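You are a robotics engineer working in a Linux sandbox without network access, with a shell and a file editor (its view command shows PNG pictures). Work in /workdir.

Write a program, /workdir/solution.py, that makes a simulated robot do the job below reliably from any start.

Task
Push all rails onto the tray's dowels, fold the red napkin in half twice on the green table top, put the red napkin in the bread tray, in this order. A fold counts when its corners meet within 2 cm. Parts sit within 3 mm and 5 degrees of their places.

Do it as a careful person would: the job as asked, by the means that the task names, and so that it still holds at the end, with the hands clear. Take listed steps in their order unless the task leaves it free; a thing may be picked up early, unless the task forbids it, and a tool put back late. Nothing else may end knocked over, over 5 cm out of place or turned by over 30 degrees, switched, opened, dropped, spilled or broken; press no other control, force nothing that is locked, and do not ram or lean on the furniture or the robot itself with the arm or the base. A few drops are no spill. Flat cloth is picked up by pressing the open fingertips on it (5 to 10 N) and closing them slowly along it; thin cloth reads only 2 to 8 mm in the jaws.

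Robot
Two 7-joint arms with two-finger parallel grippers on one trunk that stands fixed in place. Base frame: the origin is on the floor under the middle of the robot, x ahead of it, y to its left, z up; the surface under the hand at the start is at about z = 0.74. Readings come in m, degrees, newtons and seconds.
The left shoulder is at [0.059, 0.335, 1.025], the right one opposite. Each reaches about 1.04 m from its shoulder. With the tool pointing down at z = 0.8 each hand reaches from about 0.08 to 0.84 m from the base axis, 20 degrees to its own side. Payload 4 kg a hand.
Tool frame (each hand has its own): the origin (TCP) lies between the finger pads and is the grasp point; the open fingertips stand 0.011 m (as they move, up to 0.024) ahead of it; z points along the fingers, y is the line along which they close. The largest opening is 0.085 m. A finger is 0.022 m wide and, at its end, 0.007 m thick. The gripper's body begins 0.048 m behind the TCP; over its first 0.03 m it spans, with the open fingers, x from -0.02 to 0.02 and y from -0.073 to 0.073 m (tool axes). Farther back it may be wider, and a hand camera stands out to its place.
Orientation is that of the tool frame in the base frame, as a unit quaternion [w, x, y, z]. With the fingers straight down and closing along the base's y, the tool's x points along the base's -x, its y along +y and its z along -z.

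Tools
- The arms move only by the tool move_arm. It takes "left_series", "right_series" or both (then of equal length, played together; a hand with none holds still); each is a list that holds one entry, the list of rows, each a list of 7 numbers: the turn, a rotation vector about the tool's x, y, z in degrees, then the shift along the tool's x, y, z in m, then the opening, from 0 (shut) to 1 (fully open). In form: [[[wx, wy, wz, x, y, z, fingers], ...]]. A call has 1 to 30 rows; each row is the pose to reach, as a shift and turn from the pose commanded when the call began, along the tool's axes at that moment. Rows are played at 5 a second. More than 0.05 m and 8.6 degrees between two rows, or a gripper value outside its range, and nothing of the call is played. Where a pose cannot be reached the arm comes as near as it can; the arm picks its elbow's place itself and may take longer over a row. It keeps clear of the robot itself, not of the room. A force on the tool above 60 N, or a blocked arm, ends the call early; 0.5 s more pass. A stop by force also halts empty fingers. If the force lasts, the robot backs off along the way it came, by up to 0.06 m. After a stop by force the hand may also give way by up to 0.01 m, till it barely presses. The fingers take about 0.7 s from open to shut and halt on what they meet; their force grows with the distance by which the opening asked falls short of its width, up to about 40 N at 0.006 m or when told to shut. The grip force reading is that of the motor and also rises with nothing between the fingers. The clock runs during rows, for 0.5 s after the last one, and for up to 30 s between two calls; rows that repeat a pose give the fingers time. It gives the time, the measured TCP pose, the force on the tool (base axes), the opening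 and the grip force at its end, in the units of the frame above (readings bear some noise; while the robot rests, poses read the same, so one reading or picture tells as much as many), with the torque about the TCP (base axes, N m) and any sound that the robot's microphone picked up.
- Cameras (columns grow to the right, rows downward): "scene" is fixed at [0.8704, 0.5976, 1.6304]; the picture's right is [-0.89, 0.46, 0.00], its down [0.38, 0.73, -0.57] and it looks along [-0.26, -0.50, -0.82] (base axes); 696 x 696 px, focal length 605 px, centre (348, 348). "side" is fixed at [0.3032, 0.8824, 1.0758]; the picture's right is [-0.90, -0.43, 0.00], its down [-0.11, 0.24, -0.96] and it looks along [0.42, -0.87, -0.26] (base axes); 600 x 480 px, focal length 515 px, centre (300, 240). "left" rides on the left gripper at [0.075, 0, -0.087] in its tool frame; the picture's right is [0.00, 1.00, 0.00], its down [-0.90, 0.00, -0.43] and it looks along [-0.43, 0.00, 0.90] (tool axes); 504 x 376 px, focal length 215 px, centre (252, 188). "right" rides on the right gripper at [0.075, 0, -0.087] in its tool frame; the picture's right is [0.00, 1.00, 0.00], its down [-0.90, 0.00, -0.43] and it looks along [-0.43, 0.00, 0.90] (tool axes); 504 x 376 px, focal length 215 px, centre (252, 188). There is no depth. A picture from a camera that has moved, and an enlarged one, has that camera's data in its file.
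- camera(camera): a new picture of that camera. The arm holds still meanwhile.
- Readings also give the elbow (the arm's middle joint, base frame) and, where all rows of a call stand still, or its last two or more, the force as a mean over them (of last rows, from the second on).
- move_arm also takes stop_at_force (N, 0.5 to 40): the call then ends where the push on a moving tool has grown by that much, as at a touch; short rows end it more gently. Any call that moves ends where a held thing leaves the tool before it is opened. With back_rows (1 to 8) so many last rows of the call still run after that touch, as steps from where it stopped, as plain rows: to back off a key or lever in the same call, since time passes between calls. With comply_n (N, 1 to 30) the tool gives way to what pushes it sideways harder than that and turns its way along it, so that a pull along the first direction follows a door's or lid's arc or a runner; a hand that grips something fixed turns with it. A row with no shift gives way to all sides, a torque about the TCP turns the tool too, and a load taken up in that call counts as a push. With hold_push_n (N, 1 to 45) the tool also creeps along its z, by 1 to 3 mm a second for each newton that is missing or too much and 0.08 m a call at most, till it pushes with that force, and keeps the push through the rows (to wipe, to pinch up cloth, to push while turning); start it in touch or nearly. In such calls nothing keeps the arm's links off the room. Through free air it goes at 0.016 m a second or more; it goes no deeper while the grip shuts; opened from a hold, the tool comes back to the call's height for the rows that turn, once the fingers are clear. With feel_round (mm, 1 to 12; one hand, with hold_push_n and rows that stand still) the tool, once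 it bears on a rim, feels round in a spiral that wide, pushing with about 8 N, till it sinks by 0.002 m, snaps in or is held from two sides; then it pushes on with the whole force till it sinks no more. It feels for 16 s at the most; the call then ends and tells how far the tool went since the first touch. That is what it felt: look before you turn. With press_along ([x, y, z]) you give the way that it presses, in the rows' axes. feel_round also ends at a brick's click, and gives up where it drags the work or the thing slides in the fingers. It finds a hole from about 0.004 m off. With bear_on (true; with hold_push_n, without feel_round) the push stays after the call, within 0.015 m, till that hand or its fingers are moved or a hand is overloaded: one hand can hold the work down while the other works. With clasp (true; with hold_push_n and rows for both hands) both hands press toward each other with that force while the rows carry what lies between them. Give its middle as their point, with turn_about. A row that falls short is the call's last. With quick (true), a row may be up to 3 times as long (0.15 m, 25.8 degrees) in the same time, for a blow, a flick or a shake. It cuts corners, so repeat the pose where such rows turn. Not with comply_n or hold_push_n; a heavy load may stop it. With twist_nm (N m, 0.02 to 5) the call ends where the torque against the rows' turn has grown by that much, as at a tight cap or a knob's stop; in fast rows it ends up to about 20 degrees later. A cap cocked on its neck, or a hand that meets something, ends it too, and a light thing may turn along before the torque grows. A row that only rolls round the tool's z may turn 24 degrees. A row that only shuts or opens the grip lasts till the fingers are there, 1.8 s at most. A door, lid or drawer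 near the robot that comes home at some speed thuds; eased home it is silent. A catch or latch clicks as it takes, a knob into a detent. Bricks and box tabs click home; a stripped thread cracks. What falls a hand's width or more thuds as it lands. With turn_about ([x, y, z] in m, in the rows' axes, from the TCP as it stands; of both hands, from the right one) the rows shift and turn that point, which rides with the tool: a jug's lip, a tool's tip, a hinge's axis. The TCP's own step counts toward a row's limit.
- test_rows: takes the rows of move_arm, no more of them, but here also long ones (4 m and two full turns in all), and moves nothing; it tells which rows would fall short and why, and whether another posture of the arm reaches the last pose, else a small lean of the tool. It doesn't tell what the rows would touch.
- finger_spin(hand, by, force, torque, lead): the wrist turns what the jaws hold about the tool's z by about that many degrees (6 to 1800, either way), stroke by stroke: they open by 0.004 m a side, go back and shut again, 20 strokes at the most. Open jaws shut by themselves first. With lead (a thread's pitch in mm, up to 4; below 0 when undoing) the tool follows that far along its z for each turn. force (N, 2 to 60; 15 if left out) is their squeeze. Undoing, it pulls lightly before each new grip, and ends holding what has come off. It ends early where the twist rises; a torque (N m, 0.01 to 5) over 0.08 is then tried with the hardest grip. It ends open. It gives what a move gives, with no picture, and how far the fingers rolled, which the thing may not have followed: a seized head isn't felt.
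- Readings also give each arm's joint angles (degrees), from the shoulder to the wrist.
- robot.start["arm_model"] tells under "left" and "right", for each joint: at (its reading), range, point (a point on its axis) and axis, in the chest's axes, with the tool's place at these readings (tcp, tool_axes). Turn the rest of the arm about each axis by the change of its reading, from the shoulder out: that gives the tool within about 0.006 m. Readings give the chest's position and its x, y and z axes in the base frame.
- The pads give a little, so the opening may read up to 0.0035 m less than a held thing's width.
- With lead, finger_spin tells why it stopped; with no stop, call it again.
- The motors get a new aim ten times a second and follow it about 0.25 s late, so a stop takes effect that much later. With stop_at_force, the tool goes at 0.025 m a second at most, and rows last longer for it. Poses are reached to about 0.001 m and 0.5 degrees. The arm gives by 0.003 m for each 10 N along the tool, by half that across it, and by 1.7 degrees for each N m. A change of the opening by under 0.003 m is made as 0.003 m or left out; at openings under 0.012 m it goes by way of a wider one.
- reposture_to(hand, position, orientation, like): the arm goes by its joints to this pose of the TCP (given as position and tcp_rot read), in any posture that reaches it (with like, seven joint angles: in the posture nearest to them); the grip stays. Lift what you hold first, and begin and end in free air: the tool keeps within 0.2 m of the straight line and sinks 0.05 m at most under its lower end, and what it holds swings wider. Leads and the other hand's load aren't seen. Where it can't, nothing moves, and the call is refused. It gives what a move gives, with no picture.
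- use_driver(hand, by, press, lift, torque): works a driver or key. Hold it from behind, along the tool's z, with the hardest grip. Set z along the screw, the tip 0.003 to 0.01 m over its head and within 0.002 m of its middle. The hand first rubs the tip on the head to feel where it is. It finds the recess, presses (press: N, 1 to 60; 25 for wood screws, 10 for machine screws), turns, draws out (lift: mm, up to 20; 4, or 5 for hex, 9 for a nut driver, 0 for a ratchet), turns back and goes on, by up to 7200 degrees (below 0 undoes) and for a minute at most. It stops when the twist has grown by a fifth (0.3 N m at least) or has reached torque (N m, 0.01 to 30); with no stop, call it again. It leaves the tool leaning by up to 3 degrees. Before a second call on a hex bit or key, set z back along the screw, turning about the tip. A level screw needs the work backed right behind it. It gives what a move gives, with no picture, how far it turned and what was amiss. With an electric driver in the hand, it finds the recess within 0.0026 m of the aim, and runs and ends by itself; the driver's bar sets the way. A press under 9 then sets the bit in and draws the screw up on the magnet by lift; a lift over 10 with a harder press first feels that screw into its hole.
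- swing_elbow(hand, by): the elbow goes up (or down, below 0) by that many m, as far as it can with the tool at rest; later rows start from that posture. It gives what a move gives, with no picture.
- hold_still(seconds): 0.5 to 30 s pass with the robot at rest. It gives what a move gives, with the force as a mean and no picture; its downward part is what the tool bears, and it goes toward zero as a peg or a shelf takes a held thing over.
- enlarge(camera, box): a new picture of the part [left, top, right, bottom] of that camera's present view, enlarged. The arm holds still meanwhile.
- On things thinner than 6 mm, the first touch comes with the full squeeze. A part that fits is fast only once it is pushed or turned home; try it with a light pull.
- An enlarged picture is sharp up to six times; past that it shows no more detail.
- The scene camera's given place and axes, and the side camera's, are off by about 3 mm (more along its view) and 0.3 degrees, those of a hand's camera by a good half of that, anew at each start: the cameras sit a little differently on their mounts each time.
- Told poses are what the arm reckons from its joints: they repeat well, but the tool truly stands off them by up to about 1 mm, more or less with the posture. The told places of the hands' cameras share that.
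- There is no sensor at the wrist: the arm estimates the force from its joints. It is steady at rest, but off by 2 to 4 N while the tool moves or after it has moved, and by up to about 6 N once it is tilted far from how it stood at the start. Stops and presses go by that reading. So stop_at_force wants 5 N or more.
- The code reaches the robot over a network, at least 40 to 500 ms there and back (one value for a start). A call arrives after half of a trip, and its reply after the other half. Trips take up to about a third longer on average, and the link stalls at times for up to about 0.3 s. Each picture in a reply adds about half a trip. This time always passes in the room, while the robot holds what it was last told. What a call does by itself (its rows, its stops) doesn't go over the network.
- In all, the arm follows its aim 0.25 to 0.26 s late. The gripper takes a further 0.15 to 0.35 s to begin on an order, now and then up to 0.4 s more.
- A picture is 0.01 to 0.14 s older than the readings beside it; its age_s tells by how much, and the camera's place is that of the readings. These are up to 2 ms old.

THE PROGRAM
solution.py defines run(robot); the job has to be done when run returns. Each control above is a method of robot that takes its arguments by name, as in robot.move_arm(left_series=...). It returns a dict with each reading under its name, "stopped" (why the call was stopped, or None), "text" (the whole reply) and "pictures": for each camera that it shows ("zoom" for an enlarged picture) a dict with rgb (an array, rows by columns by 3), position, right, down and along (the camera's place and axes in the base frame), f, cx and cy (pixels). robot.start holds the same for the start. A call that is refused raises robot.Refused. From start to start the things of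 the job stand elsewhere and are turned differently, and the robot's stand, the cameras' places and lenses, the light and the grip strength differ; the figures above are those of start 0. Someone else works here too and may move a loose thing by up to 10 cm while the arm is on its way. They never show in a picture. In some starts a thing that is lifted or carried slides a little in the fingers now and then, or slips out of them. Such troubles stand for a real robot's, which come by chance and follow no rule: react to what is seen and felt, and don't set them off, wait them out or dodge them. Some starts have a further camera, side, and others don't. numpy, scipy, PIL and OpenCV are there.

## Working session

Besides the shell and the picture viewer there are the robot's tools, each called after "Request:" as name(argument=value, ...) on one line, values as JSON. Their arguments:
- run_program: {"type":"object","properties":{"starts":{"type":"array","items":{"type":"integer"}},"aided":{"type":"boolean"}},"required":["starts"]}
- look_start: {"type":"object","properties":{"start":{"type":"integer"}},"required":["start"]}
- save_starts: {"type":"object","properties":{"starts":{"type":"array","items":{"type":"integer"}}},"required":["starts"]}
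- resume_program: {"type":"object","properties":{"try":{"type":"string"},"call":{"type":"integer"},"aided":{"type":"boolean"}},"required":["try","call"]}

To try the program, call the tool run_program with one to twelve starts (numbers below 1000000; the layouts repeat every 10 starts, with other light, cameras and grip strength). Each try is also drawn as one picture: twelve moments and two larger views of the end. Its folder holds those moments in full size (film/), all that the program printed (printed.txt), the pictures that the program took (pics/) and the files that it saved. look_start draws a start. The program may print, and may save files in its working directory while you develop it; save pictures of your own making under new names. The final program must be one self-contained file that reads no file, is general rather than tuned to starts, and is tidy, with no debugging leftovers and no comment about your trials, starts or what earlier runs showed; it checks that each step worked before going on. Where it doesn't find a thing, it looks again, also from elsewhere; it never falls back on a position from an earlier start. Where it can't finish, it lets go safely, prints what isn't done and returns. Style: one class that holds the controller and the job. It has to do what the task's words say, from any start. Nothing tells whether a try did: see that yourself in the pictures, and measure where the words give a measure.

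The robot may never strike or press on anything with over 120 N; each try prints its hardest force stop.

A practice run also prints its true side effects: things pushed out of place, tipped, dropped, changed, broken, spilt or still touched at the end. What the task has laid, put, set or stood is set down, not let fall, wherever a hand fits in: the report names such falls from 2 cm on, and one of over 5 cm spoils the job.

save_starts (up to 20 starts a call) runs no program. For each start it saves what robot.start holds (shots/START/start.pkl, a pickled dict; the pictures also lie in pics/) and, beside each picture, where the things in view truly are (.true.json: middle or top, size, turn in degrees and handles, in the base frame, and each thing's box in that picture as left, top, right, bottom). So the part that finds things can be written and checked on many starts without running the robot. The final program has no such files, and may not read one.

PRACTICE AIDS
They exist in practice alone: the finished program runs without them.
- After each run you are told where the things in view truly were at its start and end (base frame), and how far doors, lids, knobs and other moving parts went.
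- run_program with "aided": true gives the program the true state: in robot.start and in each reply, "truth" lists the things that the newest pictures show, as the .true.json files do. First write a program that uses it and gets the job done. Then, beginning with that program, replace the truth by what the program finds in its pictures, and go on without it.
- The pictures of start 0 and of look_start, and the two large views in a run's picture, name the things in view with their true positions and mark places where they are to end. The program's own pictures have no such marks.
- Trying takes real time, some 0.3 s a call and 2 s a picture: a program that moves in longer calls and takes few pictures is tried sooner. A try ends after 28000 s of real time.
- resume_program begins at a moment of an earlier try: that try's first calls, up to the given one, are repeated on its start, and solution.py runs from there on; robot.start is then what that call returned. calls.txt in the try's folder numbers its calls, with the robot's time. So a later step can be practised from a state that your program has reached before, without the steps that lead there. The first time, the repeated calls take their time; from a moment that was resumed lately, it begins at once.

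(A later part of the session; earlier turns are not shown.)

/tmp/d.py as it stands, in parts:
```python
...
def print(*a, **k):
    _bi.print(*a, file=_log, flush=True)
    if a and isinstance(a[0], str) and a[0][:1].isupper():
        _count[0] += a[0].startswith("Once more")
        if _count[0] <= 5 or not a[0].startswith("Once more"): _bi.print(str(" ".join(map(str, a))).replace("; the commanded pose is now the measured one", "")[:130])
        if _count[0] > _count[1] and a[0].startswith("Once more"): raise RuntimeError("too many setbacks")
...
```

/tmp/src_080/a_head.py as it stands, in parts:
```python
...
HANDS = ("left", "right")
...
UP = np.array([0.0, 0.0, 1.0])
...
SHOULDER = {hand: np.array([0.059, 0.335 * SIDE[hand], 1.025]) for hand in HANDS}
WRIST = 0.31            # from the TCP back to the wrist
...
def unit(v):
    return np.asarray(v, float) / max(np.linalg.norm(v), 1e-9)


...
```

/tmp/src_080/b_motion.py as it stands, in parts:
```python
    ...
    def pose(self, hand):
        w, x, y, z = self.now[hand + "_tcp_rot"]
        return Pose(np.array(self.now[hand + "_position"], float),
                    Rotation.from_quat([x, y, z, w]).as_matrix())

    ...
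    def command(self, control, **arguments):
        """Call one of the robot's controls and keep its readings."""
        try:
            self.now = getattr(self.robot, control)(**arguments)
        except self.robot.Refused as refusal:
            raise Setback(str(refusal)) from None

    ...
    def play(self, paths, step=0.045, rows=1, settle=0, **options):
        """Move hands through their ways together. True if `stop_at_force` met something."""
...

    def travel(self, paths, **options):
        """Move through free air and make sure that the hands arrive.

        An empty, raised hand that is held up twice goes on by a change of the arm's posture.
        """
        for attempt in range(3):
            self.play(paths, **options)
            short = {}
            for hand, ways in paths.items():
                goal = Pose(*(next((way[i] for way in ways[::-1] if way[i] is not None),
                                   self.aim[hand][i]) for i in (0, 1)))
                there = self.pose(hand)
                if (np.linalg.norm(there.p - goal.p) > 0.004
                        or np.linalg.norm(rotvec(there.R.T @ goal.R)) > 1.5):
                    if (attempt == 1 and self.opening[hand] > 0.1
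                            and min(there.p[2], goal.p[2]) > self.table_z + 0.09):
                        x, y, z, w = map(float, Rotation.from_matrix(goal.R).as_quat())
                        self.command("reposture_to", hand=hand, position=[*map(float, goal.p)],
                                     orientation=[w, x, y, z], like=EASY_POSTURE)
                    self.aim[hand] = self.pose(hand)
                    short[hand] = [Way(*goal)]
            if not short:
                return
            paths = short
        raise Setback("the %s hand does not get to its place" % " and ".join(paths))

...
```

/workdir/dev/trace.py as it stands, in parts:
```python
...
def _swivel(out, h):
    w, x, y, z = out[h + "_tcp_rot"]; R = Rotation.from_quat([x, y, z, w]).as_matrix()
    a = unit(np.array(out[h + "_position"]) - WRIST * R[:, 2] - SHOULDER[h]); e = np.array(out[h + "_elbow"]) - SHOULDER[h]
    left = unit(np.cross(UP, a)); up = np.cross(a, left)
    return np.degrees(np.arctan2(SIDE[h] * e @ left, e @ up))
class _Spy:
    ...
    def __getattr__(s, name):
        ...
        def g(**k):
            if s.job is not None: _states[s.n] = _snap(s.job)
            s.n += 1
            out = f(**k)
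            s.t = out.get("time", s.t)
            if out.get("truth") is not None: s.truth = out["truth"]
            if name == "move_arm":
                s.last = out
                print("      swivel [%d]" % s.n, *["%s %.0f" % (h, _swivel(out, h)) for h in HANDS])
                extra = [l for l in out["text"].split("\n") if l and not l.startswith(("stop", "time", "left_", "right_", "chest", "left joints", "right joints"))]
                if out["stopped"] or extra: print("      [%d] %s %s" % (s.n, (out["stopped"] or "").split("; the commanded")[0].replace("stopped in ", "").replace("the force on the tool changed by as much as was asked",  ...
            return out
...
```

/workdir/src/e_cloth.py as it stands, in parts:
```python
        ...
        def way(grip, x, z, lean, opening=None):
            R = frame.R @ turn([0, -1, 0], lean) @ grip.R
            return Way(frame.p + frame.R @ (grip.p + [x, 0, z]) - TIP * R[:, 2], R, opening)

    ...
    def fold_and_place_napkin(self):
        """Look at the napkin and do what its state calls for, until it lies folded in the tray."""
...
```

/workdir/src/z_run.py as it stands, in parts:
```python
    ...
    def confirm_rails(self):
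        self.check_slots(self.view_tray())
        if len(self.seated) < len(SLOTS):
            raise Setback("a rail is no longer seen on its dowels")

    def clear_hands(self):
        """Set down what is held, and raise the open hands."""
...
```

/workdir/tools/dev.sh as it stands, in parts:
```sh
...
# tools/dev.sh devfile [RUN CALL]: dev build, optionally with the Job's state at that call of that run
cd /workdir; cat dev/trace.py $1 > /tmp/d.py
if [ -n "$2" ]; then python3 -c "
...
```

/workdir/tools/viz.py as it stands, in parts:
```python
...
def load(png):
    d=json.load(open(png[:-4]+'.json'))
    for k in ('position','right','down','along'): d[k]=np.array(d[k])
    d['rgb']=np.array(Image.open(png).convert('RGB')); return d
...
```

Request:
run_program(starts=[100,101,102,103,104,105,106,107,108,109,114,116], aided=true)

```text
start 100: the program ran to its end; ended at 485 s after 300 calls; force stops 0; side effects: none; picture: runs/081_start100/film.png
truly, at the start (base frame, m): short tray rail middle [0.644, 0.134, 0.755], turned 4.0 degrees; short tray rail middle [0.663, 0.295, 0.755], turned -179.0 degrees; short tray rail middle [0.706, 0.21, 0.755], turned 12.0 degrees; long tray rail middle [0.709, 0.053, 0.755], turned 8.0 degrees; long tray rail middle [0.765, 0.38, 0.755], turned 3.0 degrees; red napkin middle [0.696, -0.08, 0.758], its own corners [[0.727, -0.055, 0.741], [0.767, -0.117, 0.759], [0.688, -0.214, 0.741], [0.616, 0.012, 0.741]], 32% lying open; green table top top [0.77, -0.08, 0.74], turned -90.0 degrees; bread tray inside top [0.675, -0.415, 0.752], turned -90.0 degrees; bread tray middle [0.71, -0.415, 0.758], turned -90.0 degrees
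truly, at the end (base frame, m): short tray rail middle [0.867, -0.424, 0.767], turned -92.0 degrees; short tray rail middle [0.555, -0.415, 0.767], turned 88.0 degrees; short tray rail middle [0.796, -0.422, 0.767], turned -92.0 degrees; long tray rail middle [0.707, -0.545, 0.767], turned -2.0 degrees; long tray rail middle [0.715, -0.293, 0.767], turned -2.0 degrees; red napkin middle [0.676, -0.418, 0.754], its own corners [[0.757, -0.342, 0.753], [0.752, -0.343, 0.757], [0.752, -0.337, 0.757], [0.756, -0.34, 0.754]], 27% lying open; green table top top [0.77, -0.08, 0.74], turned -90.0 degrees; bread tray inside top [0.676, -0.418, 0.752], turned -92.0 degrees; bread tray middle [0.711, -0.419, 0.758], turned -92.0 degrees
The rails are on their dowels, and the folded napkin lies in the tray.
END call 300 t 485.4

start 101: the program ran to its end; ended at 643 s after 317 calls; force stops 0; side effects: none; picture: runs/081_start101/film.png
truly, at the start (base frame, m): short tray rail middle [0.658, 0.085, 0.755], turned -162.0 degrees; short tray rail middle [0.747, 0.191, 0.755], turned 179.0 degrees; short tray rail middle [0.71, 0.241, 0.755], turned 0.0 degrees; long tray rail middle [0.72, 0.303, 0.755], turned -8.0 degrees; long tray rail middle [0.691, 0.423, 0.755], turned -13.0 degrees; red napkin middle [0.696, -0.08, 0.758], its own corners [[0.727, -0.055, 0.741], [0.767, -0.117, 0.759], [0.688, -0.214, 0.741], [0.616, 0.012, 0.741]], 32% lying open; green table top top [0.77, -0.08, 0.74], turned -90.0 degrees; bread tray inside top [0.675, -0.415, 0.752], turned -90.0 degrees
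truly, at the end (base frame, m): short tray rail middle [0.866, -0.421, 0.767], turned 89.0 degrees; short tray rail middle [0.796, -0.42, 0.767], turned 89.0 degrees; short tray rail middle [0.555, -0.415, 0.767], turned -91.0 degrees; long tray rail middle [0.709, -0.544, 0.767], turned -1.0 degrees; long tray rail middle [0.714, -0.292, 0.767], turned -1.0 degrees; red napkin middle [0.675, -0.416, 0.754], its own corners [[0.757, -0.341, 0.753], [0.75, -0.34, 0.757], [0.753, -0.337, 0.756], [0.756, -0.339, 0.753]], 26% lying open; green table top top [0.77, -0.08, 0.74], turned -90.0 degrees; bread tray inside top [0.675, -0.418, 0.752], turned -91.0 degrees; bread tray middle [0.711, -0.418, 0.758], turned -91.0 degrees
Once more: the jaws did not close on the rail
The rails are on their dowels, and the folded napkin lies in the tray.
END call 317 t 642.7

start 102: the program ran to its end; ended at 593 s after 315 calls; force stops 0; side effects: none; picture: runs/081_start102/film.png
truly, at the start (base frame, m): short tray rail middle [0.731, 0.133, 0.755], turned 172.0 degrees; short tray rail middle [0.701, 0.193, 0.755], turned 5.0 degrees; short tray rail middle [0.691, 0.261, 0.755], turned 3.0 degrees; long tray rail middle [0.739, 0.313, 0.755], turned -2.0 degrees; long tray rail middle [0.78, 0.397, 0.755], turned 9.0 degrees; red napkin middle [0.689, -0.113, 0.753], its own corners [[0.724, -0.092, 0.74], [0.78, -0.139, 0.757], [0.687, -0.262, 0.741], [0.578, -0.015, 0.741]], 38% lying open; green table top top [0.77, -0.08, 0.74], turned -90.0 degrees; bread tray inside top [0.675, -0.415, 0.752], turned -90.0 degrees; bread tray middle [0.71, -0.415, 0.758], turned -90.0 degrees
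truly, at the end (base frame, m): short tray rail middle [0.864, -0.424, 0.767], turned 88.0 degrees; short tray rail middle [0.793, -0.422, 0.767], turned -92.0 degrees; short tray rail middle [0.552, -0.415, 0.767], turned -92.0 degrees; long tray rail middle [0.705, -0.545, 0.767], turned -2.0 degrees; long tray rail middle [0.711, -0.293, 0.767], turned -1.0 degrees; red napkin middle [0.674, -0.42, 0.754], its own corners [[0.756, -0.345, 0.753], [0.749, -0.342, 0.757], [0.749, -0.338, 0.756], [0.754, -0.344, 0.754]], 27% lying open; green table top top [0.77, -0.08, 0.74], turned -90.0 degrees; bread tray inside top [0.672, -0.418, 0.752], turned -92.0 degrees; bread tray middle [0.708, -0.419, 0.758], turned -92.0 degrees
The rails are on their dowels, and the folded napkin lies in the tray.
END call 315 t 592.5

start 103: the program ran to its end; ended at 495 s after 300 calls; force stops 0; side effects: none; picture: runs/081_start103/film.png
truly, at the start (base frame, m): short tray rail middle [0.714, 0.057, 0.755], turned 26.0 degrees; short tray rail middle [0.641, 0.372, 0.755], turned -151.0 degrees; short tray rail middle [0.694, 0.165, 0.755], turned 12.0 degrees; long tray rail middle [0.701, 0.235, 0.755], turned -4.0 degrees; long tray rail middle [0.726, 0.281, 0.755], turned -1.0 degrees; red napkin middle [0.696, -0.13, 0.758], its own corners [[0.727, -0.105, 0.741], [0.767, -0.167, 0.759], [0.688, -0.264, 0.741], [0.616, -0.038, 0.741]], 32% lying open; green table top top [0.77, -0.13, 0.74], turned -90.0 degrees; bread tray inside top [0.675, -0.465, 0.752], turned -90.0 degrees; bread tray middle [0.71, -0.465, 0.758], turned -90.0 degrees
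truly, at the end (base frame, m): short tray rail middle [0.87, -0.475, 0.767], turned -92.0 degrees; short tray rail middle [0.558, -0.464, 0.767], turned 88.0 degrees; short tray rail middle [0.799, -0.472, 0.767], turned -92.0 degrees; long tray rail middle [0.71, -0.595, 0.767], turned -2.0 degrees; long tray rail middle [0.719, -0.344, 0.767], turned -2.0 degrees; red napkin middle [0.677, -0.466, 0.754], its own corners [[0.76, -0.391, 0.753], [0.754, -0.389, 0.758], [0.755, -0.388, 0.757], [0.757, -0.389, 0.756]], 25% lying open; green table top top [0.77, -0.13, 0.74], turned -90.0 degrees; bread tray inside top [0.678, -0.468, 0.752], turned -92.0 degrees; bread tray middle [0.714, -0.47, 0.758], turned -92.0 degrees
The rails are on their dowels, and the folded napkin lies in the tray.
END call 300 t 494.6

start 104: the program ran to its end; ended at 491 s after 298 calls; force stops 0; side effects: none; picture: runs/081_start104/film.png
truly, at the start (base frame, m): short tray rail middle [0.707, -0.051, 0.755], turned -1.0 degrees; short tray rail middle [0.811, 0.026, 0.755], turned 6.0 degrees; short tray rail middle [0.693, 0.123, 0.755], turned -167.0 degrees; long tray rail middle [0.71, 0.189, 0.755], turned 0.0 degrees; long tray rail middle [0.777, 0.321, 0.755], turned 2.0 degrees; red napkin middle [0.634, -0.218, 0.755], its own corners [[0.674, -0.182, 0.741], [0.724, -0.252, 0.76], [0.641, -0.31, 0.741], [0.537, -0.122, 0.742]], 36% lying open; green table top top [0.77, -0.18, 0.74], turned -90.0 degrees; bread tray inside top [0.675, -0.515, 0.752], turned -90.0 degrees; bread tray middle [0.71, -0.515, 0.758], turned -90.0 degrees
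truly, at the end (base frame, m): short tray rail middle [0.865, -0.523, 0.767], turned -91.0 degrees; short tray rail middle [0.554, -0.516, 0.767], turned -91.0 degrees; short tray rail middle [0.794, -0.521, 0.767], turned 89.0 degrees; long tray rail middle [0.707, -0.645, 0.767], turned -1.0 degrees; long tray rail middle [0.712, -0.394, 0.767], turned -1.0 degrees; red napkin middle [0.673, -0.516, 0.754], its own corners [[0.754, -0.44, 0.753], [0.743, -0.436, 0.758], [0.746, -0.435, 0.755], [0.751, -0.437, 0.755]], 26% lying open; green table top top [0.77, -0.18, 0.74], turned -90.0 degrees; bread tray inside top [0.674, -0.519, 0.752], turned -91.0 degrees; bread tray middle [0.709, -0.519, 0.758], turned -91.0 degrees
The rails are on their dowels, and the folded napkin lies in the tray.
END call 298 t 490.9

start 105: the program ran to its end; ended at 550 s after 298 calls; force stops 0; side effects: none; picture: runs/081_start105/film.png
truly, at the start (base frame, m): short tray rail middle [0.709, 0.079, 0.755], turned 175.0 degrees; short tray rail middle [0.717, 0.154, 0.755], turned 12.0 degrees; short tray rail middle [0.645, 0.233, 0.755], turned 3.0 degrees; long tray rail middle [0.736, 0.31, 0.755], turned -7.0 degrees; long tray rail middle [0.739, 0.38, 0.755], turned 176.0 degrees; red napkin middle [0.696, -0.08, 0.758], its own corners [[0.727, -0.055, 0.741], [0.767, -0.117, 0.759], [0.688, -0.214, 0.741], [0.616, 0.012, 0.741]], 32% lying open; green table top top [0.77, -0.08, 0.74], turned -90.0 degrees; bread tray inside top [0.675, -0.415, 0.752], turned -90.0 degrees; bread tray middle [0.71, -0.415, 0.758], turned -90.0 degrees
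truly, at the end (base frame, m): short tray rail middle [0.869, -0.425, 0.767], turned 88.0 degrees; short tray rail middle [0.798, -0.422, 0.767], turned -92.0 degrees; short tray rail middle [0.557, -0.416, 0.767], turned -92.0 degrees; long tray rail middle [0.71, -0.546, 0.767], turned -2.0 degrees; long tray rail middle [0.717, -0.294, 0.767], turned 178.0 degrees; red napkin middle [0.678, -0.416, 0.754], its own corners [[0.759, -0.34, 0.753], [0.751, -0.339, 0.757], [0.751, -0.333, 0.757], [0.759, -0.339, 0.756]], 26% lying open; green table top top [0.77, -0.08, 0.74], turned -90.0 degrees; bread tray inside top [0.678, -0.419, 0.752], turned -92.0 degrees; bread tray middle [0.713, -0.42, 0.758], turned -92.0 degrees
The rails are on their dowels, and the folded napkin lies in the tray.
END call 298 t 550.1

start 106: the program ran to its end; ended at 592 s after 361 calls; force stops 0; side effects: none; picture: runs/081_start106/film.png
truly, at the start (base frame, m): short tray rail middle [0.667, 0.16, 0.755], turned -16.0 degrees; short tray rail middle [0.724, 0.508, 0.755], turned -177.0 degrees; short tray rail middle [0.641, 0.263, 0.755], turned -17.0 degrees; long tray rail middle [0.741, 0.343, 0.755], turned 4.0 degrees; long tray rail middle [0.71, 0.387, 0.755], turned 0.0 degrees; red napkin middle [0.696, -0.03, 0.758], its own corners [[0.727, -0.005, 0.741], [0.767, -0.067, 0.759], [0.688, -0.164, 0.741], [0.616, 0.062, 0.741]], 32% lying open; green table top top [0.77, -0.03, 0.74], turned -90.0 degrees; bread tray inside top [0.675, -0.365, 0.752], turned -90.0 degrees
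truly, at the end (base frame, m): short tray rail middle [0.868, -0.377, 0.767], turned -92.0 degrees; short tray rail middle [0.556, -0.366, 0.767], turned 88.0 degrees; short tray rail middle [0.797, -0.374, 0.767], turned -92.0 degrees; long tray rail middle [0.707, -0.497, 0.767], turned -2.0 degrees; long tray rail middle [0.717, -0.245, 0.767], turned -2.0 degrees; red napkin middle [0.558, -0.003, 0.741], its own corners [[0.634, -0.082, 0.741], [0.637, -0.079, 0.745], [0.64, -0.077, 0.744], [0.634, -0.081, 0.743]], 27% lying open; green table top top [0.77, -0.03, 0.74], turned -90.0 degrees; bread tray inside top [0.677, -0.37, 0.752], turned -92.0 degrees
Once more: it found no way there; nothing moved
Once more: it found no way there; nothing moved
Once more: it found no way there; nothing moved
Once more: it found no way there; nothing moved
Once more: it found no way there; nothing moved
Crash ks")
                                                               ^^^^^^^^^^^^^^^^^^^^^^^^^^^^^^^^^^^^^^^
RuntimeError: to
END call 361 t 591.9

start 107: the program ran to its end; ended at 679 s after 354 calls; force stops 0; side effects: none; picture: runs/081_start107/film.png
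truly, at the start (base frame, m): short tray rail middle [0.693, 0.104, 0.755], turned 164.0 degrees; short tray rail middle [0.675, 0.19, 0.755], turned -2.0 degrees; short tray rail middle [0.747, 0.251, 0.755], turned -2.0 degrees; long tray rail middle [0.733, 0.306, 0.755], turned 4.0 degrees; long tray rail middle [0.815, 0.382, 0.755], turned -7.0 degrees; red napkin middle [0.659, -0.129, 0.753], its own corners [[0.69, -0.109, 0.741], [0.746, -0.174, 0.756], [0.667, -0.251, 0.742], [0.57, -0.011, 0.741]], 35% lying open; green table top top [0.77, -0.08, 0.74], turned -90.0 degrees; bread tray inside top [0.675, -0.415, 0.752], turned -90.0 degrees
truly, at the end (base frame, m): short tray rail middle [0.867, -0.424, 0.767], turned 88.0 degrees; short tray rail middle [0.796, -0.422, 0.767], turned -92.0 degrees; short tray rail middle [0.555, -0.415, 0.767], turned -92.0 degrees; long tray rail middle [0.708, -0.546, 0.767], turned -2.0 degrees; long tray rail middle [0.716, -0.293, 0.767], turned -2.0 degrees; red napkin middle [0.68, -0.414, 0.754], its own corners [[0.763, -0.339, 0.753], [0.757, -0.337, 0.757], [0.759, -0.336, 0.756], [0.76, -0.336, 0.755]], 26% lying open; green table top top [0.77, -0.08, 0.74], turned -90.0 degrees; bread tray inside top [0.676, -0.418, 0.752], turned -92.0 degrees; bread tray middle [0.711, -0.419, 0.758], turned -92.0 degrees
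Once more: the jaws did not close on the rail
Once more: stopped in row 5 (left hand): the held thing left the tool
Once more: stopped in row 5 (right hand): the held thing left the tool
Once more: the hem did not stand out evenly
The rails are on their dowels, and the folded napkin lies in the tray.
END call 354 t 679.0

start 108: the program ran to its end; ended at 580 s after 292 calls; force stops 0; side effects: none; picture: runs/081_start108/film.png
truly, at the start (base frame, m): short tray rail middle [0.71, 0.095, 0.755], turned 0.0 degrees; short tray rail middle [0.72, 0.144, 0.755], turned -171.0 degrees; short tray rail middle [0.688, 0.043, 0.755], turned -9.0 degrees; long tray rail middle [0.752, 0.25, 0.755], turned -5.0 degrees; long tray rail middle [0.729, 0.364, 0.755], turned 176.0 degrees; red napkin middle [0.696, -0.13, 0.758], its own corners [[0.727, -0.105, 0.741], [0.767, -0.167, 0.759], [0.688, -0.264, 0.741], [0.616, -0.038, 0.741]], 32% lying open; green table top top [0.77, -0.13, 0.74], turned -90.0 degrees; bread tray inside top [0.675, -0.465, 0.752], turned -90.0 degrees; bread tray middle [0.71, -0.465, 0.758], turned -90.0 degrees
truly, at the end (base frame, m): short tray rail middle [0.799, -0.475, 0.767], turned -92.0 degrees; short tray rail middle [0.558, -0.465, 0.767], turned 88.0 degrees; short tray rail middle [0.87, -0.478, 0.767], turned -93.0 degrees; long tray rail middle [0.709, -0.597, 0.767], turned -2.0 degrees; long tray rail middle [0.72, -0.345, 0.767], turned 178.0 degrees; red napkin middle [0.681, -0.46, 0.754], its own corners [[0.767, -0.389, 0.753], [0.759, -0.384, 0.758], [0.76, -0.384, 0.758], [0.766, -0.387, 0.757]], 26% lying open; green table top top [0.77, -0.13, 0.74], turned -90.0 degrees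; bread tray inside top [0.679, -0.47, 0.752], turned -92.0 degrees; bread tray middle [0.714, -0.472, 0.758], turned -92.0 degrees
The rails are on their dowels, and the folded napkin lies in the tray.
END call 292 t 579.4

start 109: the program ran to its end; ended at 523 s after 320 calls; force stops 0; side effects: none; picture: runs/081_start109/film.png
truly, at the start (base frame, m): short tray rail middle [0.71, 0.145, 0.755], turned 0.0 degrees; short tray rail middle [0.691, 0.04, 0.755], turned -176.0 degrees; short tray rail middle [0.672, 0.185, 0.755], turned -2.0 degrees; long tray rail middle [0.744, 0.265, 0.755], turned -6.0 degrees; long tray rail middle [0.692, 0.431, 0.755], turned -175.0 degrees; red napkin middle [0.696, -0.126, 0.754], its own corners [[0.732, -0.104, 0.741], [0.778, -0.134, 0.766], [0.67, -0.257, 0.741], [0.6, -0.018, 0.741]], 37% lying open; green table top top [0.77, -0.08, 0.74], turned -90.0 degrees; bread tray inside top [0.675, -0.415, 0.752], turned -90.0 degrees; bread tray middle [0.71, -0.415, 0.758], turned -90.0 degrees
truly, at the end (base frame, m): short tray rail middle [0.797, -0.425, 0.767], turned -92.0 degrees; short tray rail middle [0.868, -0.428, 0.767], turned 88.0 degrees; short tray rail middle [0.556, -0.415, 0.767], turned -92.0 degrees; long tray rail middle [0.706, -0.547, 0.767], turned -2.0 degrees; long tray rail middle [0.717, -0.295, 0.767], turned 178.0 degrees; red napkin middle [0.679, -0.419, 0.754], its own corners [[0.76, -0.345, 0.753], [0.754, -0.341, 0.756], [0.755, -0.339, 0.754], [0.758, -0.341, 0.754]], 27% lying open; green table top top [0.77, -0.08, 0.74], turned -90.0 degrees; bread tray inside top [0.676, -0.42, 0.752], turned -92.0 degrees; bread tray middle [0.712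, -0.422, 0.758], turned -92.0 degrees
Once more: the jaws did not close on the rail
Once more: stopped in row 14 (left hand): the held thing left the tool
Once more: stopped in row 5 (right hand): the held thing left the tool
The rails are on their dowels, and the folded napkin lies in the tray.
END call 320 t 523.0

start 114: the program ran to its end; ended at 693 s after 410 calls; force stops 0; side effects: none; picture: runs/081_start114/film.png
truly, at the start (base frame, m): short tray rail middle [0.707, -0.051, 0.755], turned -1.0 degrees; short tray rail middle [0.811, 0.026, 0.755], turned 6.0 degrees; short tray rail middle [0.693, 0.123, 0.755], turned -167.0 degrees; long tray rail middle [0.71, 0.189, 0.755], turned 0.0 degrees; long tray rail middle [0.777, 0.321, 0.755], turned 2.0 degrees; red napkin middle [0.634, -0.218, 0.755], its own corners [[0.674, -0.182, 0.741], [0.724, -0.252, 0.76], [0.641, -0.31, 0.741], [0.537, -0.122, 0.742]], 36% lying open; green table top top [0.77, -0.18, 0.74], turned -90.0 degrees; bread tray inside top [0.675, -0.515, 0.752], turned -90.0 degrees
truly, at the end (base frame, m): short tray rail middle [0.867, -0.526, 0.767], turned -92.0 degrees; short tray rail middle [0.556, -0.515, 0.767], turned -92.0 degrees; short tray rail middle [0.797, -0.524, 0.767], turned 88.0 degrees; long tray rail middle [0.708, -0.647, 0.767], turned -2.0 degrees; long tray rail middle [0.716, -0.395, 0.767], turned -2.0 degrees; red napkin middle [0.678, -0.519, 0.755], its own corners [[0.758, -0.443, 0.754], [0.754, -0.442, 0.755], [0.756, -0.444, 0.755], [0.758, -0.442, 0.753]], 25% lying open; green table top top [0.77, -0.18, 0.74], turned -90.0 degrees; bread tray inside top [0.676, -0.519, 0.752], turned -92.0 degrees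; bread tray middle [0.712, -0.521, 0.758], turned -92.0 degrees
Once more: stopped in row 6 (right hand): the held thing left the tool
Once more: stopped in row 4 (right hand): the held thing left the tool
Once more: stopped in row 5 (right hand): the held thing left the tool
Once more: stopped in row 6 (right hand): the held thing left the tool
Once more: stopped in row 5 (left hand): the held thing left the tool
The rails are on their dowels, and the folded napkin lies in the tray.
END call 410 t 693.3

start 116: the program ran to its end; ended at 789 s after 408 calls; force stops 0; side effects: none; picture: runs/081_start116/film.png
truly, at the start (base frame, m): short tray rail middle [0.667, 0.16, 0.755], turned -16.0 degrees; short tray rail middle [0.724, 0.508, 0.755], turned -177.0 degrees; short tray rail middle [0.641, 0.263, 0.755], turned -17.0 degrees; long tray rail middle [0.741, 0.343, 0.755], turned 4.0 degrees; long tray rail middle [0.71, 0.387, 0.755], turned 0.0 degrees; red napkin middle [0.696, -0.03, 0.758], its own corners [[0.727, -0.005, 0.741], [0.767, -0.067, 0.759], [0.688, -0.164, 0.741], [0.616, 0.062, 0.741]], 32% lying open; green table top top [0.77, -0.03, 0.74], turned -90.0 degrees; bread tray inside top [0.675, -0.365, 0.752], turned -90.0 degrees; bread tray middle [0.71, -0.365, 0.758], turned -90.0 degrees
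truly, at the end (base frame, m): short tray rail middle [0.868, -0.38, 0.767], turned -93.0 degrees; short tray rail middle [0.557, -0.364, 0.767], turned 87.0 degrees; short tray rail middle [0.796, -0.377, 0.767], turned -93.0 degrees; long tray rail middle [0.706, -0.498, 0.767], turned -3.0 degrees; long tray rail middle [0.719, -0.246, 0.767], turned -3.0 degrees; red napkin middle [0.557, -0.005, 0.741], its own corners [[0.632, -0.083, 0.741], [0.635, -0.081, 0.744], [0.638, -0.081, 0.743], [0.632, -0.083, 0.742]], 26% lying open; green table top top [0.77, -0.03, 0.74], turned -90.0 degrees; bread tray inside top [0.677, -0.37, 0.752], turned -93.0 degrees
Once more: stopped in row 9 (right hand): the held thing left the tool
Once more: stopped in row 5 (left hand): the held thing left the tool
Once more: stopped in row 15 (left hand): the held thing left the tool
Once more: it found no way there; nothing moved
Once more: it found no way there; nothing moved
Crash ks")
                                                               ^^^^^^^^^^^^^^^^^^^^^^^^^^^^^^^^^^^^^^^
RuntimeError: to
END call 408 t 789.2
```

```bash
cd /workdir; grep -n "put_in_tray" runs/081_start106/log.txt | head -3; awk '/> put_in_tray/{f=1} f' runs/081_start106/log.txt | head -30 | cut -c1-260; echo; awk '/> put_in_tray/{f=1} f' runs/081_start116/log.txt | head -14 | cut -c1-260; echo; for d in runs/081_*; do echo $d $(grep -c "out of reach" $d/log.txt) $(grep swivel $d/log.txt | awk '{if($4<lmin)lmin=$4; if($6<rmin)rmin=$6; if($4>lmax)lmax=$4; if($6>rmax)rmax=$6} END{print "L",lmin,lmax,"R",rmin,rmax}') "scoop:" $(awk '/> put_in_tray/{f=1} f' $d/log.txt | grep swivel | head -3 | awk '{print $6}'); done
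```

```text
runs/081_start100 0 L -39 70 R -49 32 scoop: -40 -48 -47
runs/081_start101 0 L -47 72 R -47 33 scoop: -40 -47 -46
runs/081_start102 0 L -47 60 R -49 30 scoop: -39 -47 -47
runs/081_start103 0 L -38 62 R -48 36 scoop: -39 -47 -46
runs/081_start104 0 L -35 63 R -48 45 scoop: -40 -47 -47
runs/081_start105 0 L -47 69 R -48 34 scoop: -40 -47 -46
runs/081_start106 30 L -85 45 R -38 22 scoop:
runs/081_start107 0 L -31 71 R -47 36 scoop: -40 -47 -46
runs/081_start108 0 L -30 67 R -47 41 scoop: -39 -47 -46
runs/081_start109 0 L -33 69 R -48 39 scoop: -40 -48 -46
runs/081_start114 2 L -46 71 R -48 47 scoop: -40 -48 -47
runs/081_start116 24 L -83 40 R -45 32 scoop:
```

```bash
cd /workdir; n=$(grep -n "out of reach" runs/081_start106/log.txt | head -1 | cut -d: -f1); sed -n "$((n-48)),$((n+8))p" runs/081_start106/log.txt | cut -c1-230; echo ======; n=$(grep -n "out of reach" runs/081_start116/log.txt | head -1 | cut -d: -f1); sed -n "$((n-12)),$((n+6))p" runs/081_start116/log.txt | cut -c1-230; grep -B3 -A3 "out of reach" runs/081_start114/log.txt | cut -c1-230
```

```text
      swivel [274] left -73 right -14
      swivel [275] left -71 right -13
      carried (0.0, 0.04, 45) gaps [0.002, 0.002]
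     gaps [0.002, 0.002] {left: P([0.0239 0.055  0.    ]|[ 87.8  17.  180. ]), right: P([ 0.0196 -0.0567  0.    ]|[ -92.2   17.  -180. ])}
      swivel [276] left -59 right 8
      swivel [277] left -38 right 8
      swivel [278] left -50 right 15
      swivel [279] left -50 right 19
      lower corner ([0.5649 0.0957 0.742 ], -47.1885, 0.9367, 0.9193791)
       napkin [[566,97,741],[715,75,912],[714,73,913],[567,96,746]] open 0.27 pairs [  2   5 223 223 227 228]
      lower corner ([ 0.5524 -0.0601  0.742 ], 34.8115, 0.9296, 0.30367735)
       napkin [[566,97,741],[715,76,911],[714,73,913],[567,96,746]] open 0.27 pairs [  3   5 222 223 227 228]
      swivel [282] left -39 right -4
      lower corner ([0.5655 0.0964 0.742 ], -49.0965, 0.9915, 0.87067527)
       napkin [[566,97,741],[639,87,854],[638,85,855],[567,96,746]] open 0.26 pairs [  2   5 130 130 134 135]
      lower corner ([ 0.5532 -0.0603  0.742 ], 38.4035, 0.9635, 0.35652244)
       napkin [[566,97,741],[640,87,854],[638,85,855],[567,96,746]] open 0.26 pairs [  2   5 130 130 135 135]
      swivel [285] left -73 right -17
      carried (0.004, 0.019, 45) gaps [0.002, 0.002]
      swivel [286] left -75 right -16
      swivel [287] left -85 right -4
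  < view_napkin = view [call 288 cpu 0.1]
     sides [0.1649 0.165 ] fill 0.97 folds 1
     napkin [[566,97,741],[562,94,745],[559,92,745],[566,96,743]] open 0.26 pairs [2 3 4 6 8 9]
      swivel [289] left -85 right -4
< view_napkin = view [call 290 cpu 0.1]
   sides [0.1643 0.1649] fill 0.97 folds 2
   napkin [[566,97,741],[562,94,745],[559,92,745],[566,96,743]] open 0.26 pairs [2 3 4 6 8 9]
< lies_in_tray = False [call 290 cpu 0.0]
> drag (P([0.7163 0.0025 0.74  ]|[176.   0.   0.]), 0.0350)  [call 290 t=466]
      swivel [291] left -85 right 22
      swivel [292] left -85 right 22
      [292] row 8 (right hand): touch 
      swivel [293] left -85 right -12
      swivel [294] left -85 right -28
      swivel [295] left -85 right -28
      swivel [296] left -85 right -10
< view_napkin = view [call 297 cpu 0.1]
   sides [0.16  0.164] fill 0.99 folds 2
   napkin [[694,-82,741],[697,-80,745],[700,-78,744],[694,-82,743]] open 0.26 pairs [2 3 4 5 7 7]
< lies_in_tray = False [call 297 cpu 0.0]
> drag (P([ 0.539 -0.003  0.74 ]|[1.4 0.  0. ]), -0.0200)  [call 297 t=488]
      swivel [298] left -85 right -7
      swivel [299] left -85 right -8
      [299] row 8 (right hand): touch 
      swivel [300] left -85 right -8
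      swivel [301] left -85 right -8
      swivel [302] left -85 right -9
      [302]  ['right hand out of reach, approached as far as the arm can: row 5 (row 5: the arm would meet the other arm; short by 0.033 m and 3.0 degrees)']
      swivel [303] left -85 right -9
      [303]  ['right hand out of reach, approached as far as the arm can: row 1 (row 1: the arm would meet the other arm; short by 0.037 m and 3.0 degrees)']
! view_napkin: it found no way there; nothing moved [call 304]
Once more: it found no way there; nothing moved
      swivel [305] left -85 right -4
      swivel [306] left -85 right -5
      [306]  ['right hand out of reach, approached as far as the arm can: row 10 (row 10: the arm would meet the other arm; short by 0.026 m and 0.0 degrees)']
      swivel [307] left -84 right -5
======
      swivel [355] left -83 right -8
< view_napkin = view [call 356 cpu 0.1]
   sides [0.16  0.162] fill 0.99 folds 2
   napkin [[689,-82,741],[694,-79,744],[695,-80,743],[689,-83,742]] open 0.26 pairs [1 1 6 6 6 6]
< lies_in_tray = False [call 356 cpu 0.0]
> drag (P([0.537  0.0005 0.74  ]|[0. 0. 0.]), -0.0200)  [call 356 t=686]
      swivel [357] left -83 right -6
      swivel [358] left -83 right -6
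      [358] row 8 (right hand): touch 
      swivel [359] left -83 right -6
      swivel [360] left -83 right -6
      swivel [361] left -83 right -7
      [361]  ['right hand out of reach, approached as far as the arm can: row 5 (row 5: the arm would meet the other arm; short by 0.029 m and 3.0 degrees)']
      swivel [362] left -83 right -7
      [362]  ['right hand out of reach, approached as far as the arm can: row 1 (row 1: the arm would meet the other arm; short by 0.035 m and 3.0 degrees)']
! view_napkin: it found no way there; nothing moved [call 363]
Once more: it found no way there; nothing moved
      swivel [364] left -83 right -4
      swivel [365] left -83 right -3
Once more: stopped in row 6 (right hand): the held thing left the tool; the commanded pose is now the measured one
      swivel [149] left -4 right -13
      swivel [150] left -4 right -5
      [150]  ['right hand out of reach, approached as far as the arm can: row 6 (row 6: joint 5, 7 at its end (1 is at the shoulder); short by 0.011 m and 0.0 degrees)']
      swivel [151] left -4 right -4
      [151]  ['right hand out of reach, approached as far as the arm can: row 1 (row 1: joint 5, 7 at its end (1 is at the shoulder); short by 0.032 m and 0.0 degrees)']
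      swivel [153] left -4 right 2
  < fit_body = (P([ 0.7107 -0.5222  0.747 ]|[-2.2  0.  -0. ]), [1.122  1.1098 2.6567 1.7164]) [call 154 cpu 0.1]
< track_tray = True [call 154 cpu 0.1]
```

```bash
cd /workdir; for r in 106 100; do echo == $r; awk '/^ *> /{printf "\n%s: ", $2} /swivel/{printf "%s/%s ", $4, $6}' runs/081_start$r/log.txt | awk '{s=$1; p=""; for(i=2;i<=NF;i++){ if($i!=p) s=s" "$i; p=$i}; print s}' | cut -c1-170 | head -75; done
```

```text
== 106

measure_tray: 1/1 1/-0 1/1
draw_tray_near:
slide_tray: 1/-0 1/1 1/0
fetch_rail: 1/1
pick_rail: 2/1
lay_rail: -2/1 -1/1
pick_rail: 0/-13 0/-14
seat_rail: 0/-28 0/-29 0/-28
push_rail: 0/-28 0/-29 0/-28 0/0
draw_tray_near:
fetch_rail: 0/2
pick_rail: 8/1 9/1
lay_rail: -17/1 -16/1 -18/1
pick_rail: -7/-9 -7/-10 -7/-11
seat_rail: -7/-29
push_rail: -7/-29 -7/-0
put_tray_back:
slide_tray: -7/-1 -7/-2 -7/0
draw_tray_near:
fetch_rail: -7/-1
pick_rail: -6/-0 -2/-1 0/-1
lay_rail: -21/-1 -20/-1 -23/-1
pick_rail: -15/-12 -15/-13 -15/-14
seat_rail: -15/-32 -15/-31
push_rail: -15/-32 -15/-31 -15/-1
put_tray_back:
draw_tray_near:
fetch_rail: -15/-2
pick_rail: -22/-1 -19/-1 -16/-1
lay_rail: -41/-1 -42/-1
pick_rail: -18/-8 -18/-9
seat_rail: -18/9 -18/11
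push_rail: -18/11 -18/5
put_tray_back:
draw_tray_near:
fetch_rail: -18/5
pick_rail: -21/3 -18/3 -14/3
lay_rail: -45/3 -46/3
pick_rail: -22/2 -22/1 -22/0
seat_rail: -23/1 -23/-1
push_rail: -23/-2 -23/1 -23/-3 -23/0 -23/6
put_tray_back: -23/6 -23/7 -23/6 -23/8
drape:
spread:
pinch: -62/2 -63/2 -62/2 -62/1
hang: -62/1 -54/-5 -52/-5
lay_out: -33/-1 -44/-4 -44/-3 -46/-2 -46/-4 -14/8
drag: -32/15 -23/7 -25/8 -14/6
fold:
scoop: 10/-38 14/-38 11/-37 13/-38 12/-36 15/-8 19/-4 23/-12 32/-9 -5/-17 35/-26 32/-26 45/-10 45/-9
drag: 45/5 45/-18 45/-17 45/-8
drag: 45/-5 45/-8
fold:
scoop: -27/-12 -74/-14 -73/-14 -71/-13 -59/8 -38/8 -50/15 -50/19 -39/-4 -73/-17 -75/-16 -85/-4
drag: -85/22 -85/-12 -85/-28 -85/-10
drag: -85/-7 -85/-8 -85/-9 -85/-4 -85/-5 -84/-5 -85/-4 -85/-5 -84/-4 -84/-5 -85/-4 -85/-5 -85/-4 -85/-5 -84/-4 -84/-5 -84/-4 -84/-5 -85/-4 -85/-5 -85/-4 -84/-4 -84/-5 -84
== 100

measure_tray: 3/4 2/2 2/3
draw_tray_near:
slide_tray: 2/2 2/1
fetch_rail: 2/5
pick_rail: 2/5 2/4 2/3 2/2
seat_rail: 2/-13
push_rail: 2/-13 2/6
draw_tray_near:
fetch_rail: 2/15
pick_rail: -9/12 -10/12 -12/12 -11/12
lay_rail: -13/12 -14/12 -12/12
pick_rail: 0/15 0/13 0/12
seat_rail: 0/-3 0/-4 0/-3 0/-4
push_rail: 0/-4 0/-5 0/-4 0/12
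put_tray_back:
slide_tray: 0/20 0/19 0/22 0/18
draw_tray_near:
fetch_rail: 0/15
pick_rail: -2/13
lay_rail: -18/13
pick_rail: -5/16 -5/14 -5/13
seat_rail: -5/-5 -5/-6
push_rail: -5/-6 -5/-7 -5/-5 -5/14
put_tray_back:
draw_tray_near:
fetch_rail: -4/12
pick_rail: -5/18 -5/17 -5/16
seat_rail: -5/28 -5/31 -5/30 -5/31 -5/30
push_rail: -5/29 -5/28 -5/31 -5/25
put_tray_back:
draw_tray_near:
fetch_rail: -5/21
pick_rail: -8/19 -6/19 -5/19
lay_rail: -24/19
pick_rail: -8/24 -8/23
seat_rail: -8/20 -8/19 -8/18 -8/19 -8/18
push_rail: -8/17 -8/15 -8/22 -8/27
put_tray_back: -8/27 -8/24 -8/23 -8/24
drape:
spread:
pinch: -39/26 -38/26 -38/25 -38/24
hang: -38/25 -34/15 -34/16 -33/14
lay_out: -14/6 -28/11 -27/11 -28/12 -4/24
drag: -11/32 -11/31 -9/23 -9/25 -4/18
fold:
scoop: -6/-46 -4/-42 -5/-35 -3/-37 -4/-35 -31/-9 -18/-5 -30/-13 -31/-9 -19/-16 -0/-24 -2/-24 -10/-9
drag: -10/6 -10/-18 -10/-17 -10/-8
drag: -10/-4 -10/-7
fold:
scoop: 44/-12 48/-15 45/-14 46/-15 45/-13 54/8 63/9 64/15 70/19 51/-6 60/-20 57/-18 52/-2
drag: 52/24 52/-11 52/-26 52/-8
drag: 52/-5 52/-6 52/-7
put_in_tray:
scoop: 52/-40 52/-48 52/-47 52/-49 52/-48 52/-42 52/-22 52/-13 52/-17 52/-30 52/-31 52/-23
```

```bash
cd /workdir; ls runs/081_start106 | head; sed -n 268,276p runs/081_start106/calls.txt | cut -c1-300; python3 - <<'E'
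import pickle
s=pickle.load(open('/workdir/shots/0/start.pkl','rb'))
for h in ('left','right'):
    m=s['arm_model'][h]
    print(h, type(m), list(m.keys()) if isinstance(m,dict) else '')
    for j in m['joints']: print(j)
    print(m.get('tcp'), m.get('tool_axes'))
E
```

```text
calls.txt
film
film.png
log.txt
pics
printed.txt
solution.py
state.pkl
268 424.7 s camera
269 430.2 s move_arm
270 430.3 s camera
271 430.4 s camera
272 434.4 s move_arm
273 436.5 s move_arm
274 438.5 s move_arm
275 440.2 s move_arm
276 442.2 s move_arm
left <class 'dict'> ['at', 'range', 'point', 'axis', 'slides', 'tcp', 'tool_axes']Traceback (most recent call last):
  File "<stdin>", line 6, in <module>
KeyError: 'joints'
```

```bash
cd /workdir; python3 - <<'E'
import pickle, numpy as np
s=pickle.load(open('/workdir/shots/0/start.pkl','rb'))
for h in ('left','right'):
    m=s['arm_model'][h]
    for k,v in m.items(): print(h,k,np.round(v,3).tolist())
E
grep -n "> scoop\|> fold\|> drag\|> spread" runs/081_start106/log.txt | cut -c1-200;  grep -n "> scoop\|> fold\|> drag\|> spread" runs/081_start100/log.txt | cut -c1-200
```

```text
left at [-10.04, 23.75, -34.37, 85.73, 13.64, 74.7, 154.29]
left range [[-175.0, 175.0], [-126.0, 126.0], [-175.0, 175.0], [2.0, 145.0], [-175.0, 175.0], [-117.0, 117.0], [-175.0, 175.0]]
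left point [[0.06, 0.33, -0.128], [0.059, 0.335, 0.0], [0.141, 0.356, 0.193], [0.222, 0.365, 0.387], [0.401, 0.272, 0.333], [0.493, 0.228, 0.305], [0.494, 0.228, 0.138]]
left axis [[0.0, 0.0, -1.0], [-0.174, 0.985, 0.0], [0.397, 0.07, 0.915], [0.365, 0.903, -0.227], [0.87, -0.418, -0.263], [0.433, 0.901, 0.0], [0.001, -0.0, -1.0]]
428:> spread (view, 0)  [call 205 t=299]
460:> drag (P([ 0.6227 -0.0184  0.74  ]|[5.7 0.  0. ]), -0.0160)  [call 226 t=344]
472:> fold (P([ 0.4875 -0.0005  0.74  ]|[-0.  0.  0.]), 0.3150)  [call 233 t=358]
473:  > scoop (P([ 0.4875 -0.0005  0.74  ]|[-0.  0.  0.]), 0.3150, {left: 0.1335, right: -0.1335}, -0.0000)  [call 233 t=358]
505:> drag (P([ 0.6259 -0.163   0.74  ]|[88.7  0.   0. ]), 0.0350)  [call 255 t=398]
516:> drag (P([ 0.5347 -0.0102  0.74  ]|[4.1 0.  0. ]), -0.0180)  [call 262 t=415]
526:> fold (P([ 0.4809 -0.0013  0.74  ]|[2. 0. 0.]), 0.1598)  [call 268 t=425]
527:  > scoop (P([ 0.4809 -0.0013  0.74  ]|[2. 0. 0.]), 0.1598, {left: 0.0559, right: -0.0559}, 17)  [call 268 t=425]
560:> drag (P([0.7163 0.0025 0.74  ]|[176.   0.   0.]), 0.0350)  [call 290 t=466]
572:> drag (P([ 0.539 -0.003  0.74 ]|[1.4 0.  0. ]), -0.0200)  [call 297 t=488]
395:> spread (view, 0)  [call 185 t=255]
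426:> drag (P([ 0.6173 -0.0002  0.74  ]|[1.4 0.  0. ]), -0.0160)  [call 205 t=303]
438:> fold (P([ 0.4848 -0.0002  0.74  ]|[-1.  0.  0.]), 0.3148)  [call 212 t=316]
439:  > scoop (P([ 0.4848 -0.0002  0.74  ]|[-1.  0.  0.]), 0.3148, {left: 0.1334, right: -0.1334}, -0.0000)  [call 212 t=316]
471:> drag (P([ 0.6345 -0.1625  0.74  ]|[90.  0.  0.]), 0.0350)  [call 234 t=357]
482:> drag (P([ 0.5322 -0.0089  0.74  ]|[4.5 0.  0. ]), -0.0180)  [call 241 t=373]
492:> fold (P([ 0.4808 -0.002   0.74  ]|[2.2 0.  0. ]), 0.1577)  [call 247 t=383]
493:  > scoop (P([ 0.4808 -0.002   0.74  ]|[2.2 0.  0. ]), 0.1577, {left: 0.0548, right: -0.0548}, 17)  [call 247 t=383]
526:> drag (P([ 0.7187 -0.0007  0.74  ]|[172.7   0.    0. ]), 0.0350)  [call 269 t=420]
538:> drag (P([ 0.5351 -0.0029  0.74  ]|[1.6 0.  0. ]), -0.0200)  [call 276 t=442]
550:  > scoop (P([ 0.4795 -0.      0.74  ]|[0. 0. 0.]), 0.1640, {right: 0.0000}, -11)  [call 282 t=452]Traceback (most recent call last):
  File "<stdin>", line 5, in <module>
    return _wrapfunc(a, 'round', decimals=decimals, out=out)
    return _wrapit(obj, method, *args, **kwds)
    result = getattr(arr, method)(*args, **kwds)
numpy._core._exceptions._UFuncOutputCastingError: Cannot cast ufunc 'multiply' output from dtype('float64') to dtype('bool') with casting rule 'same_kind'
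```

```bash
cd /workdir; for d in runs/081_*; do echo -n "${d#runs/081_start}: "; awk '/> scoop/{printf " | [%s] ", last; n=0; f=1} /swivel/{last=$4"/"$6; if(f&&n<2){printf "%s ", last; n++}}' $d/log.txt; echo; done
```

```text
100:  | [-4/18] -6/-46 -4/-42  | [-10/-7] 44/-12 48/-15  | [52/-7] 52/-40 52/-48 
101:  | [-8/20] -1/-45 2/-42  | [-14/-7] 45/-14 49/-17  | [59/-8] 59/-40 59/-47 
102:  | [-8/16] -0/-45 3/-42  | [-5/-7] 31/-14 35/-17  | [-10/-9] -10/-39 -10/-47 
103:  | [-3/18] -10/-45 -8/-42  | [-5/-7] 31/-15 36/-18  | [-8/-7] -8/-39 -8/-47 
104:  | [-1/19] -13/-45 -5/-42  | [-7/-6] 34/-16 38/-18  | [47/-7] 47/-40 47/-47 
105:  | [-7/20] -1/-45 1/-41  | [-14/-7] 42/-14 46/-17  | [55/-12] 55/-40 55/-47 
106:  | [-14/6] 10/-38 14/-38  | [45/-8] -27/-12 -74/-14 
107:  | [1/20] -14/-46 -5/-42  | [-11/-1] 44/-23 48/-28  | [62/-6] 62/-40 62/-47 
108:  | [1/19] -13/-45 -7/-41  | [-9/-7] 39/-14 43/-17  | [52/-8] 52/-39 52/-47 
109:  | [-1/19] -11/-45 -7/-42  | [-10/-6] 42/-16 45/-19  | [54/-9] 54/-40 54/-48 
114:  | [-4/9] -5/-45 -3/-41  | [-11/-7] 43/-14 46/-17  | [59/-9] 59/-40 59/-48 
116:  | [-16/18] 15/-45 18/-42  | [32/-6] -24/-15 -71/-18 
```

```bash
cd /workdir; python3 - <<'E'
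p='src/b_motion.py'; s=open(p).read()
s=s.replace('''    def travel(self, paths, **options):''','''    def raise_elbows(self):
        """Swing an idle arm's elbow back up if it has drifted aside, where it gets in the way."""
        for hand in HANDS:
            p, R = self.pose(hand)
            aside = unit(np.cross(UP, p - WRIST * R[:, 2] - SHOULDER[hand]))
            if (self.opening[hand] > 0.95 and p[2] > self.table_z + 0.2
                    and abs(aside @ (self.now[hand + "_elbow"] - SHOULDER[hand])) > 0.1):
                self.command("swing_elbow", hand=hand, by=0.4)

    def travel(self, paths, **options):''')
s=s.replace('''            self.play(paths, **options)
            short = {}
''','''            self.play(paths, **options)
            self.raise_elbows()
            short = {}
''')
open(p,'w').write(s)
p='dev/trace.py'; s=open(p).read()
s=s.replace('''            if name == "move_arm":
''','''            if name in ("swing_elbow", "reposture_to"):
                print("      %s [%d] %s t=%.1f" % (name, s.n, k["hand"], s.t), *["%s %.0f" % (h, _swivel(out, h)) for h in HANDS], out[k["hand"] + "_position"], out[k["hand"] + "_joint angles"], out["stopped"])
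            if name == "move_arm":
''')
open(p,'w').write(s)
E
cat > dev/k8.py <<'E'
def _main(job):
    job.fold_and_place_napkin()
    job.confirm_rails()
    job.clear_hands()
E
tools/dev.sh dev/k8.py 081_start106 301
```

```text
(no output)
```

Request:
resume_program(try="081_start106", call=301, aided=true)

```text
start 106: the program ran to its end; ended at 537 s after 23 calls; force stops 0; side effects: none; picture: runs/082_start106/film.png
truly, at the start (base frame, m): short tray rail middle [0.667, 0.16, 0.755], turned -16.0 degrees; short tray rail middle [0.724, 0.508, 0.755], turned -177.0 degrees; short tray rail middle [0.641, 0.263, 0.755], turned -17.0 degrees; long tray rail middle [0.741, 0.343, 0.755], turned 4.0 degrees; long tray rail middle [0.71, 0.387, 0.755], turned 0.0 degrees; red napkin middle [0.696, -0.03, 0.758], its own corners [[0.727, -0.005, 0.741], [0.767, -0.067, 0.759], [0.688, -0.164, 0.741], [0.616, 0.062, 0.741]], 32% lying open; green table top top [0.77, -0.03, 0.74], turned -90.0 degrees; bread tray inside top [0.675, -0.365, 0.752], turned -90.0 degrees
truly, at the end (base frame, m): short tray rail middle [0.868, -0.377, 0.767], turned -92.0 degrees; short tray rail middle [0.556, -0.366, 0.767], turned 88.0 degrees; short tray rail middle [0.797, -0.374, 0.767], turned -92.0 degrees; long tray rail middle [0.707, -0.497, 0.767], turned -2.0 degrees; long tray rail middle [0.717, -0.245, 0.767], turned -2.0 degrees; red napkin middle [0.678, -0.372, 0.754], its own corners [[0.757, -0.295, 0.753], [0.752, -0.293, 0.758], [0.75, -0.289, 0.758], [0.755, -0.293, 0.756]], 26% lying open; green table top top [0.77, -0.03, 0.74], turned -90.0 degrees; bread tray inside top [0.677, -0.37, 0.752], turned -92.0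 degrees; bread tray middle [0.712, -0.371, 0.758], turned -92.0 degrees
END call 324 t 537.2
```

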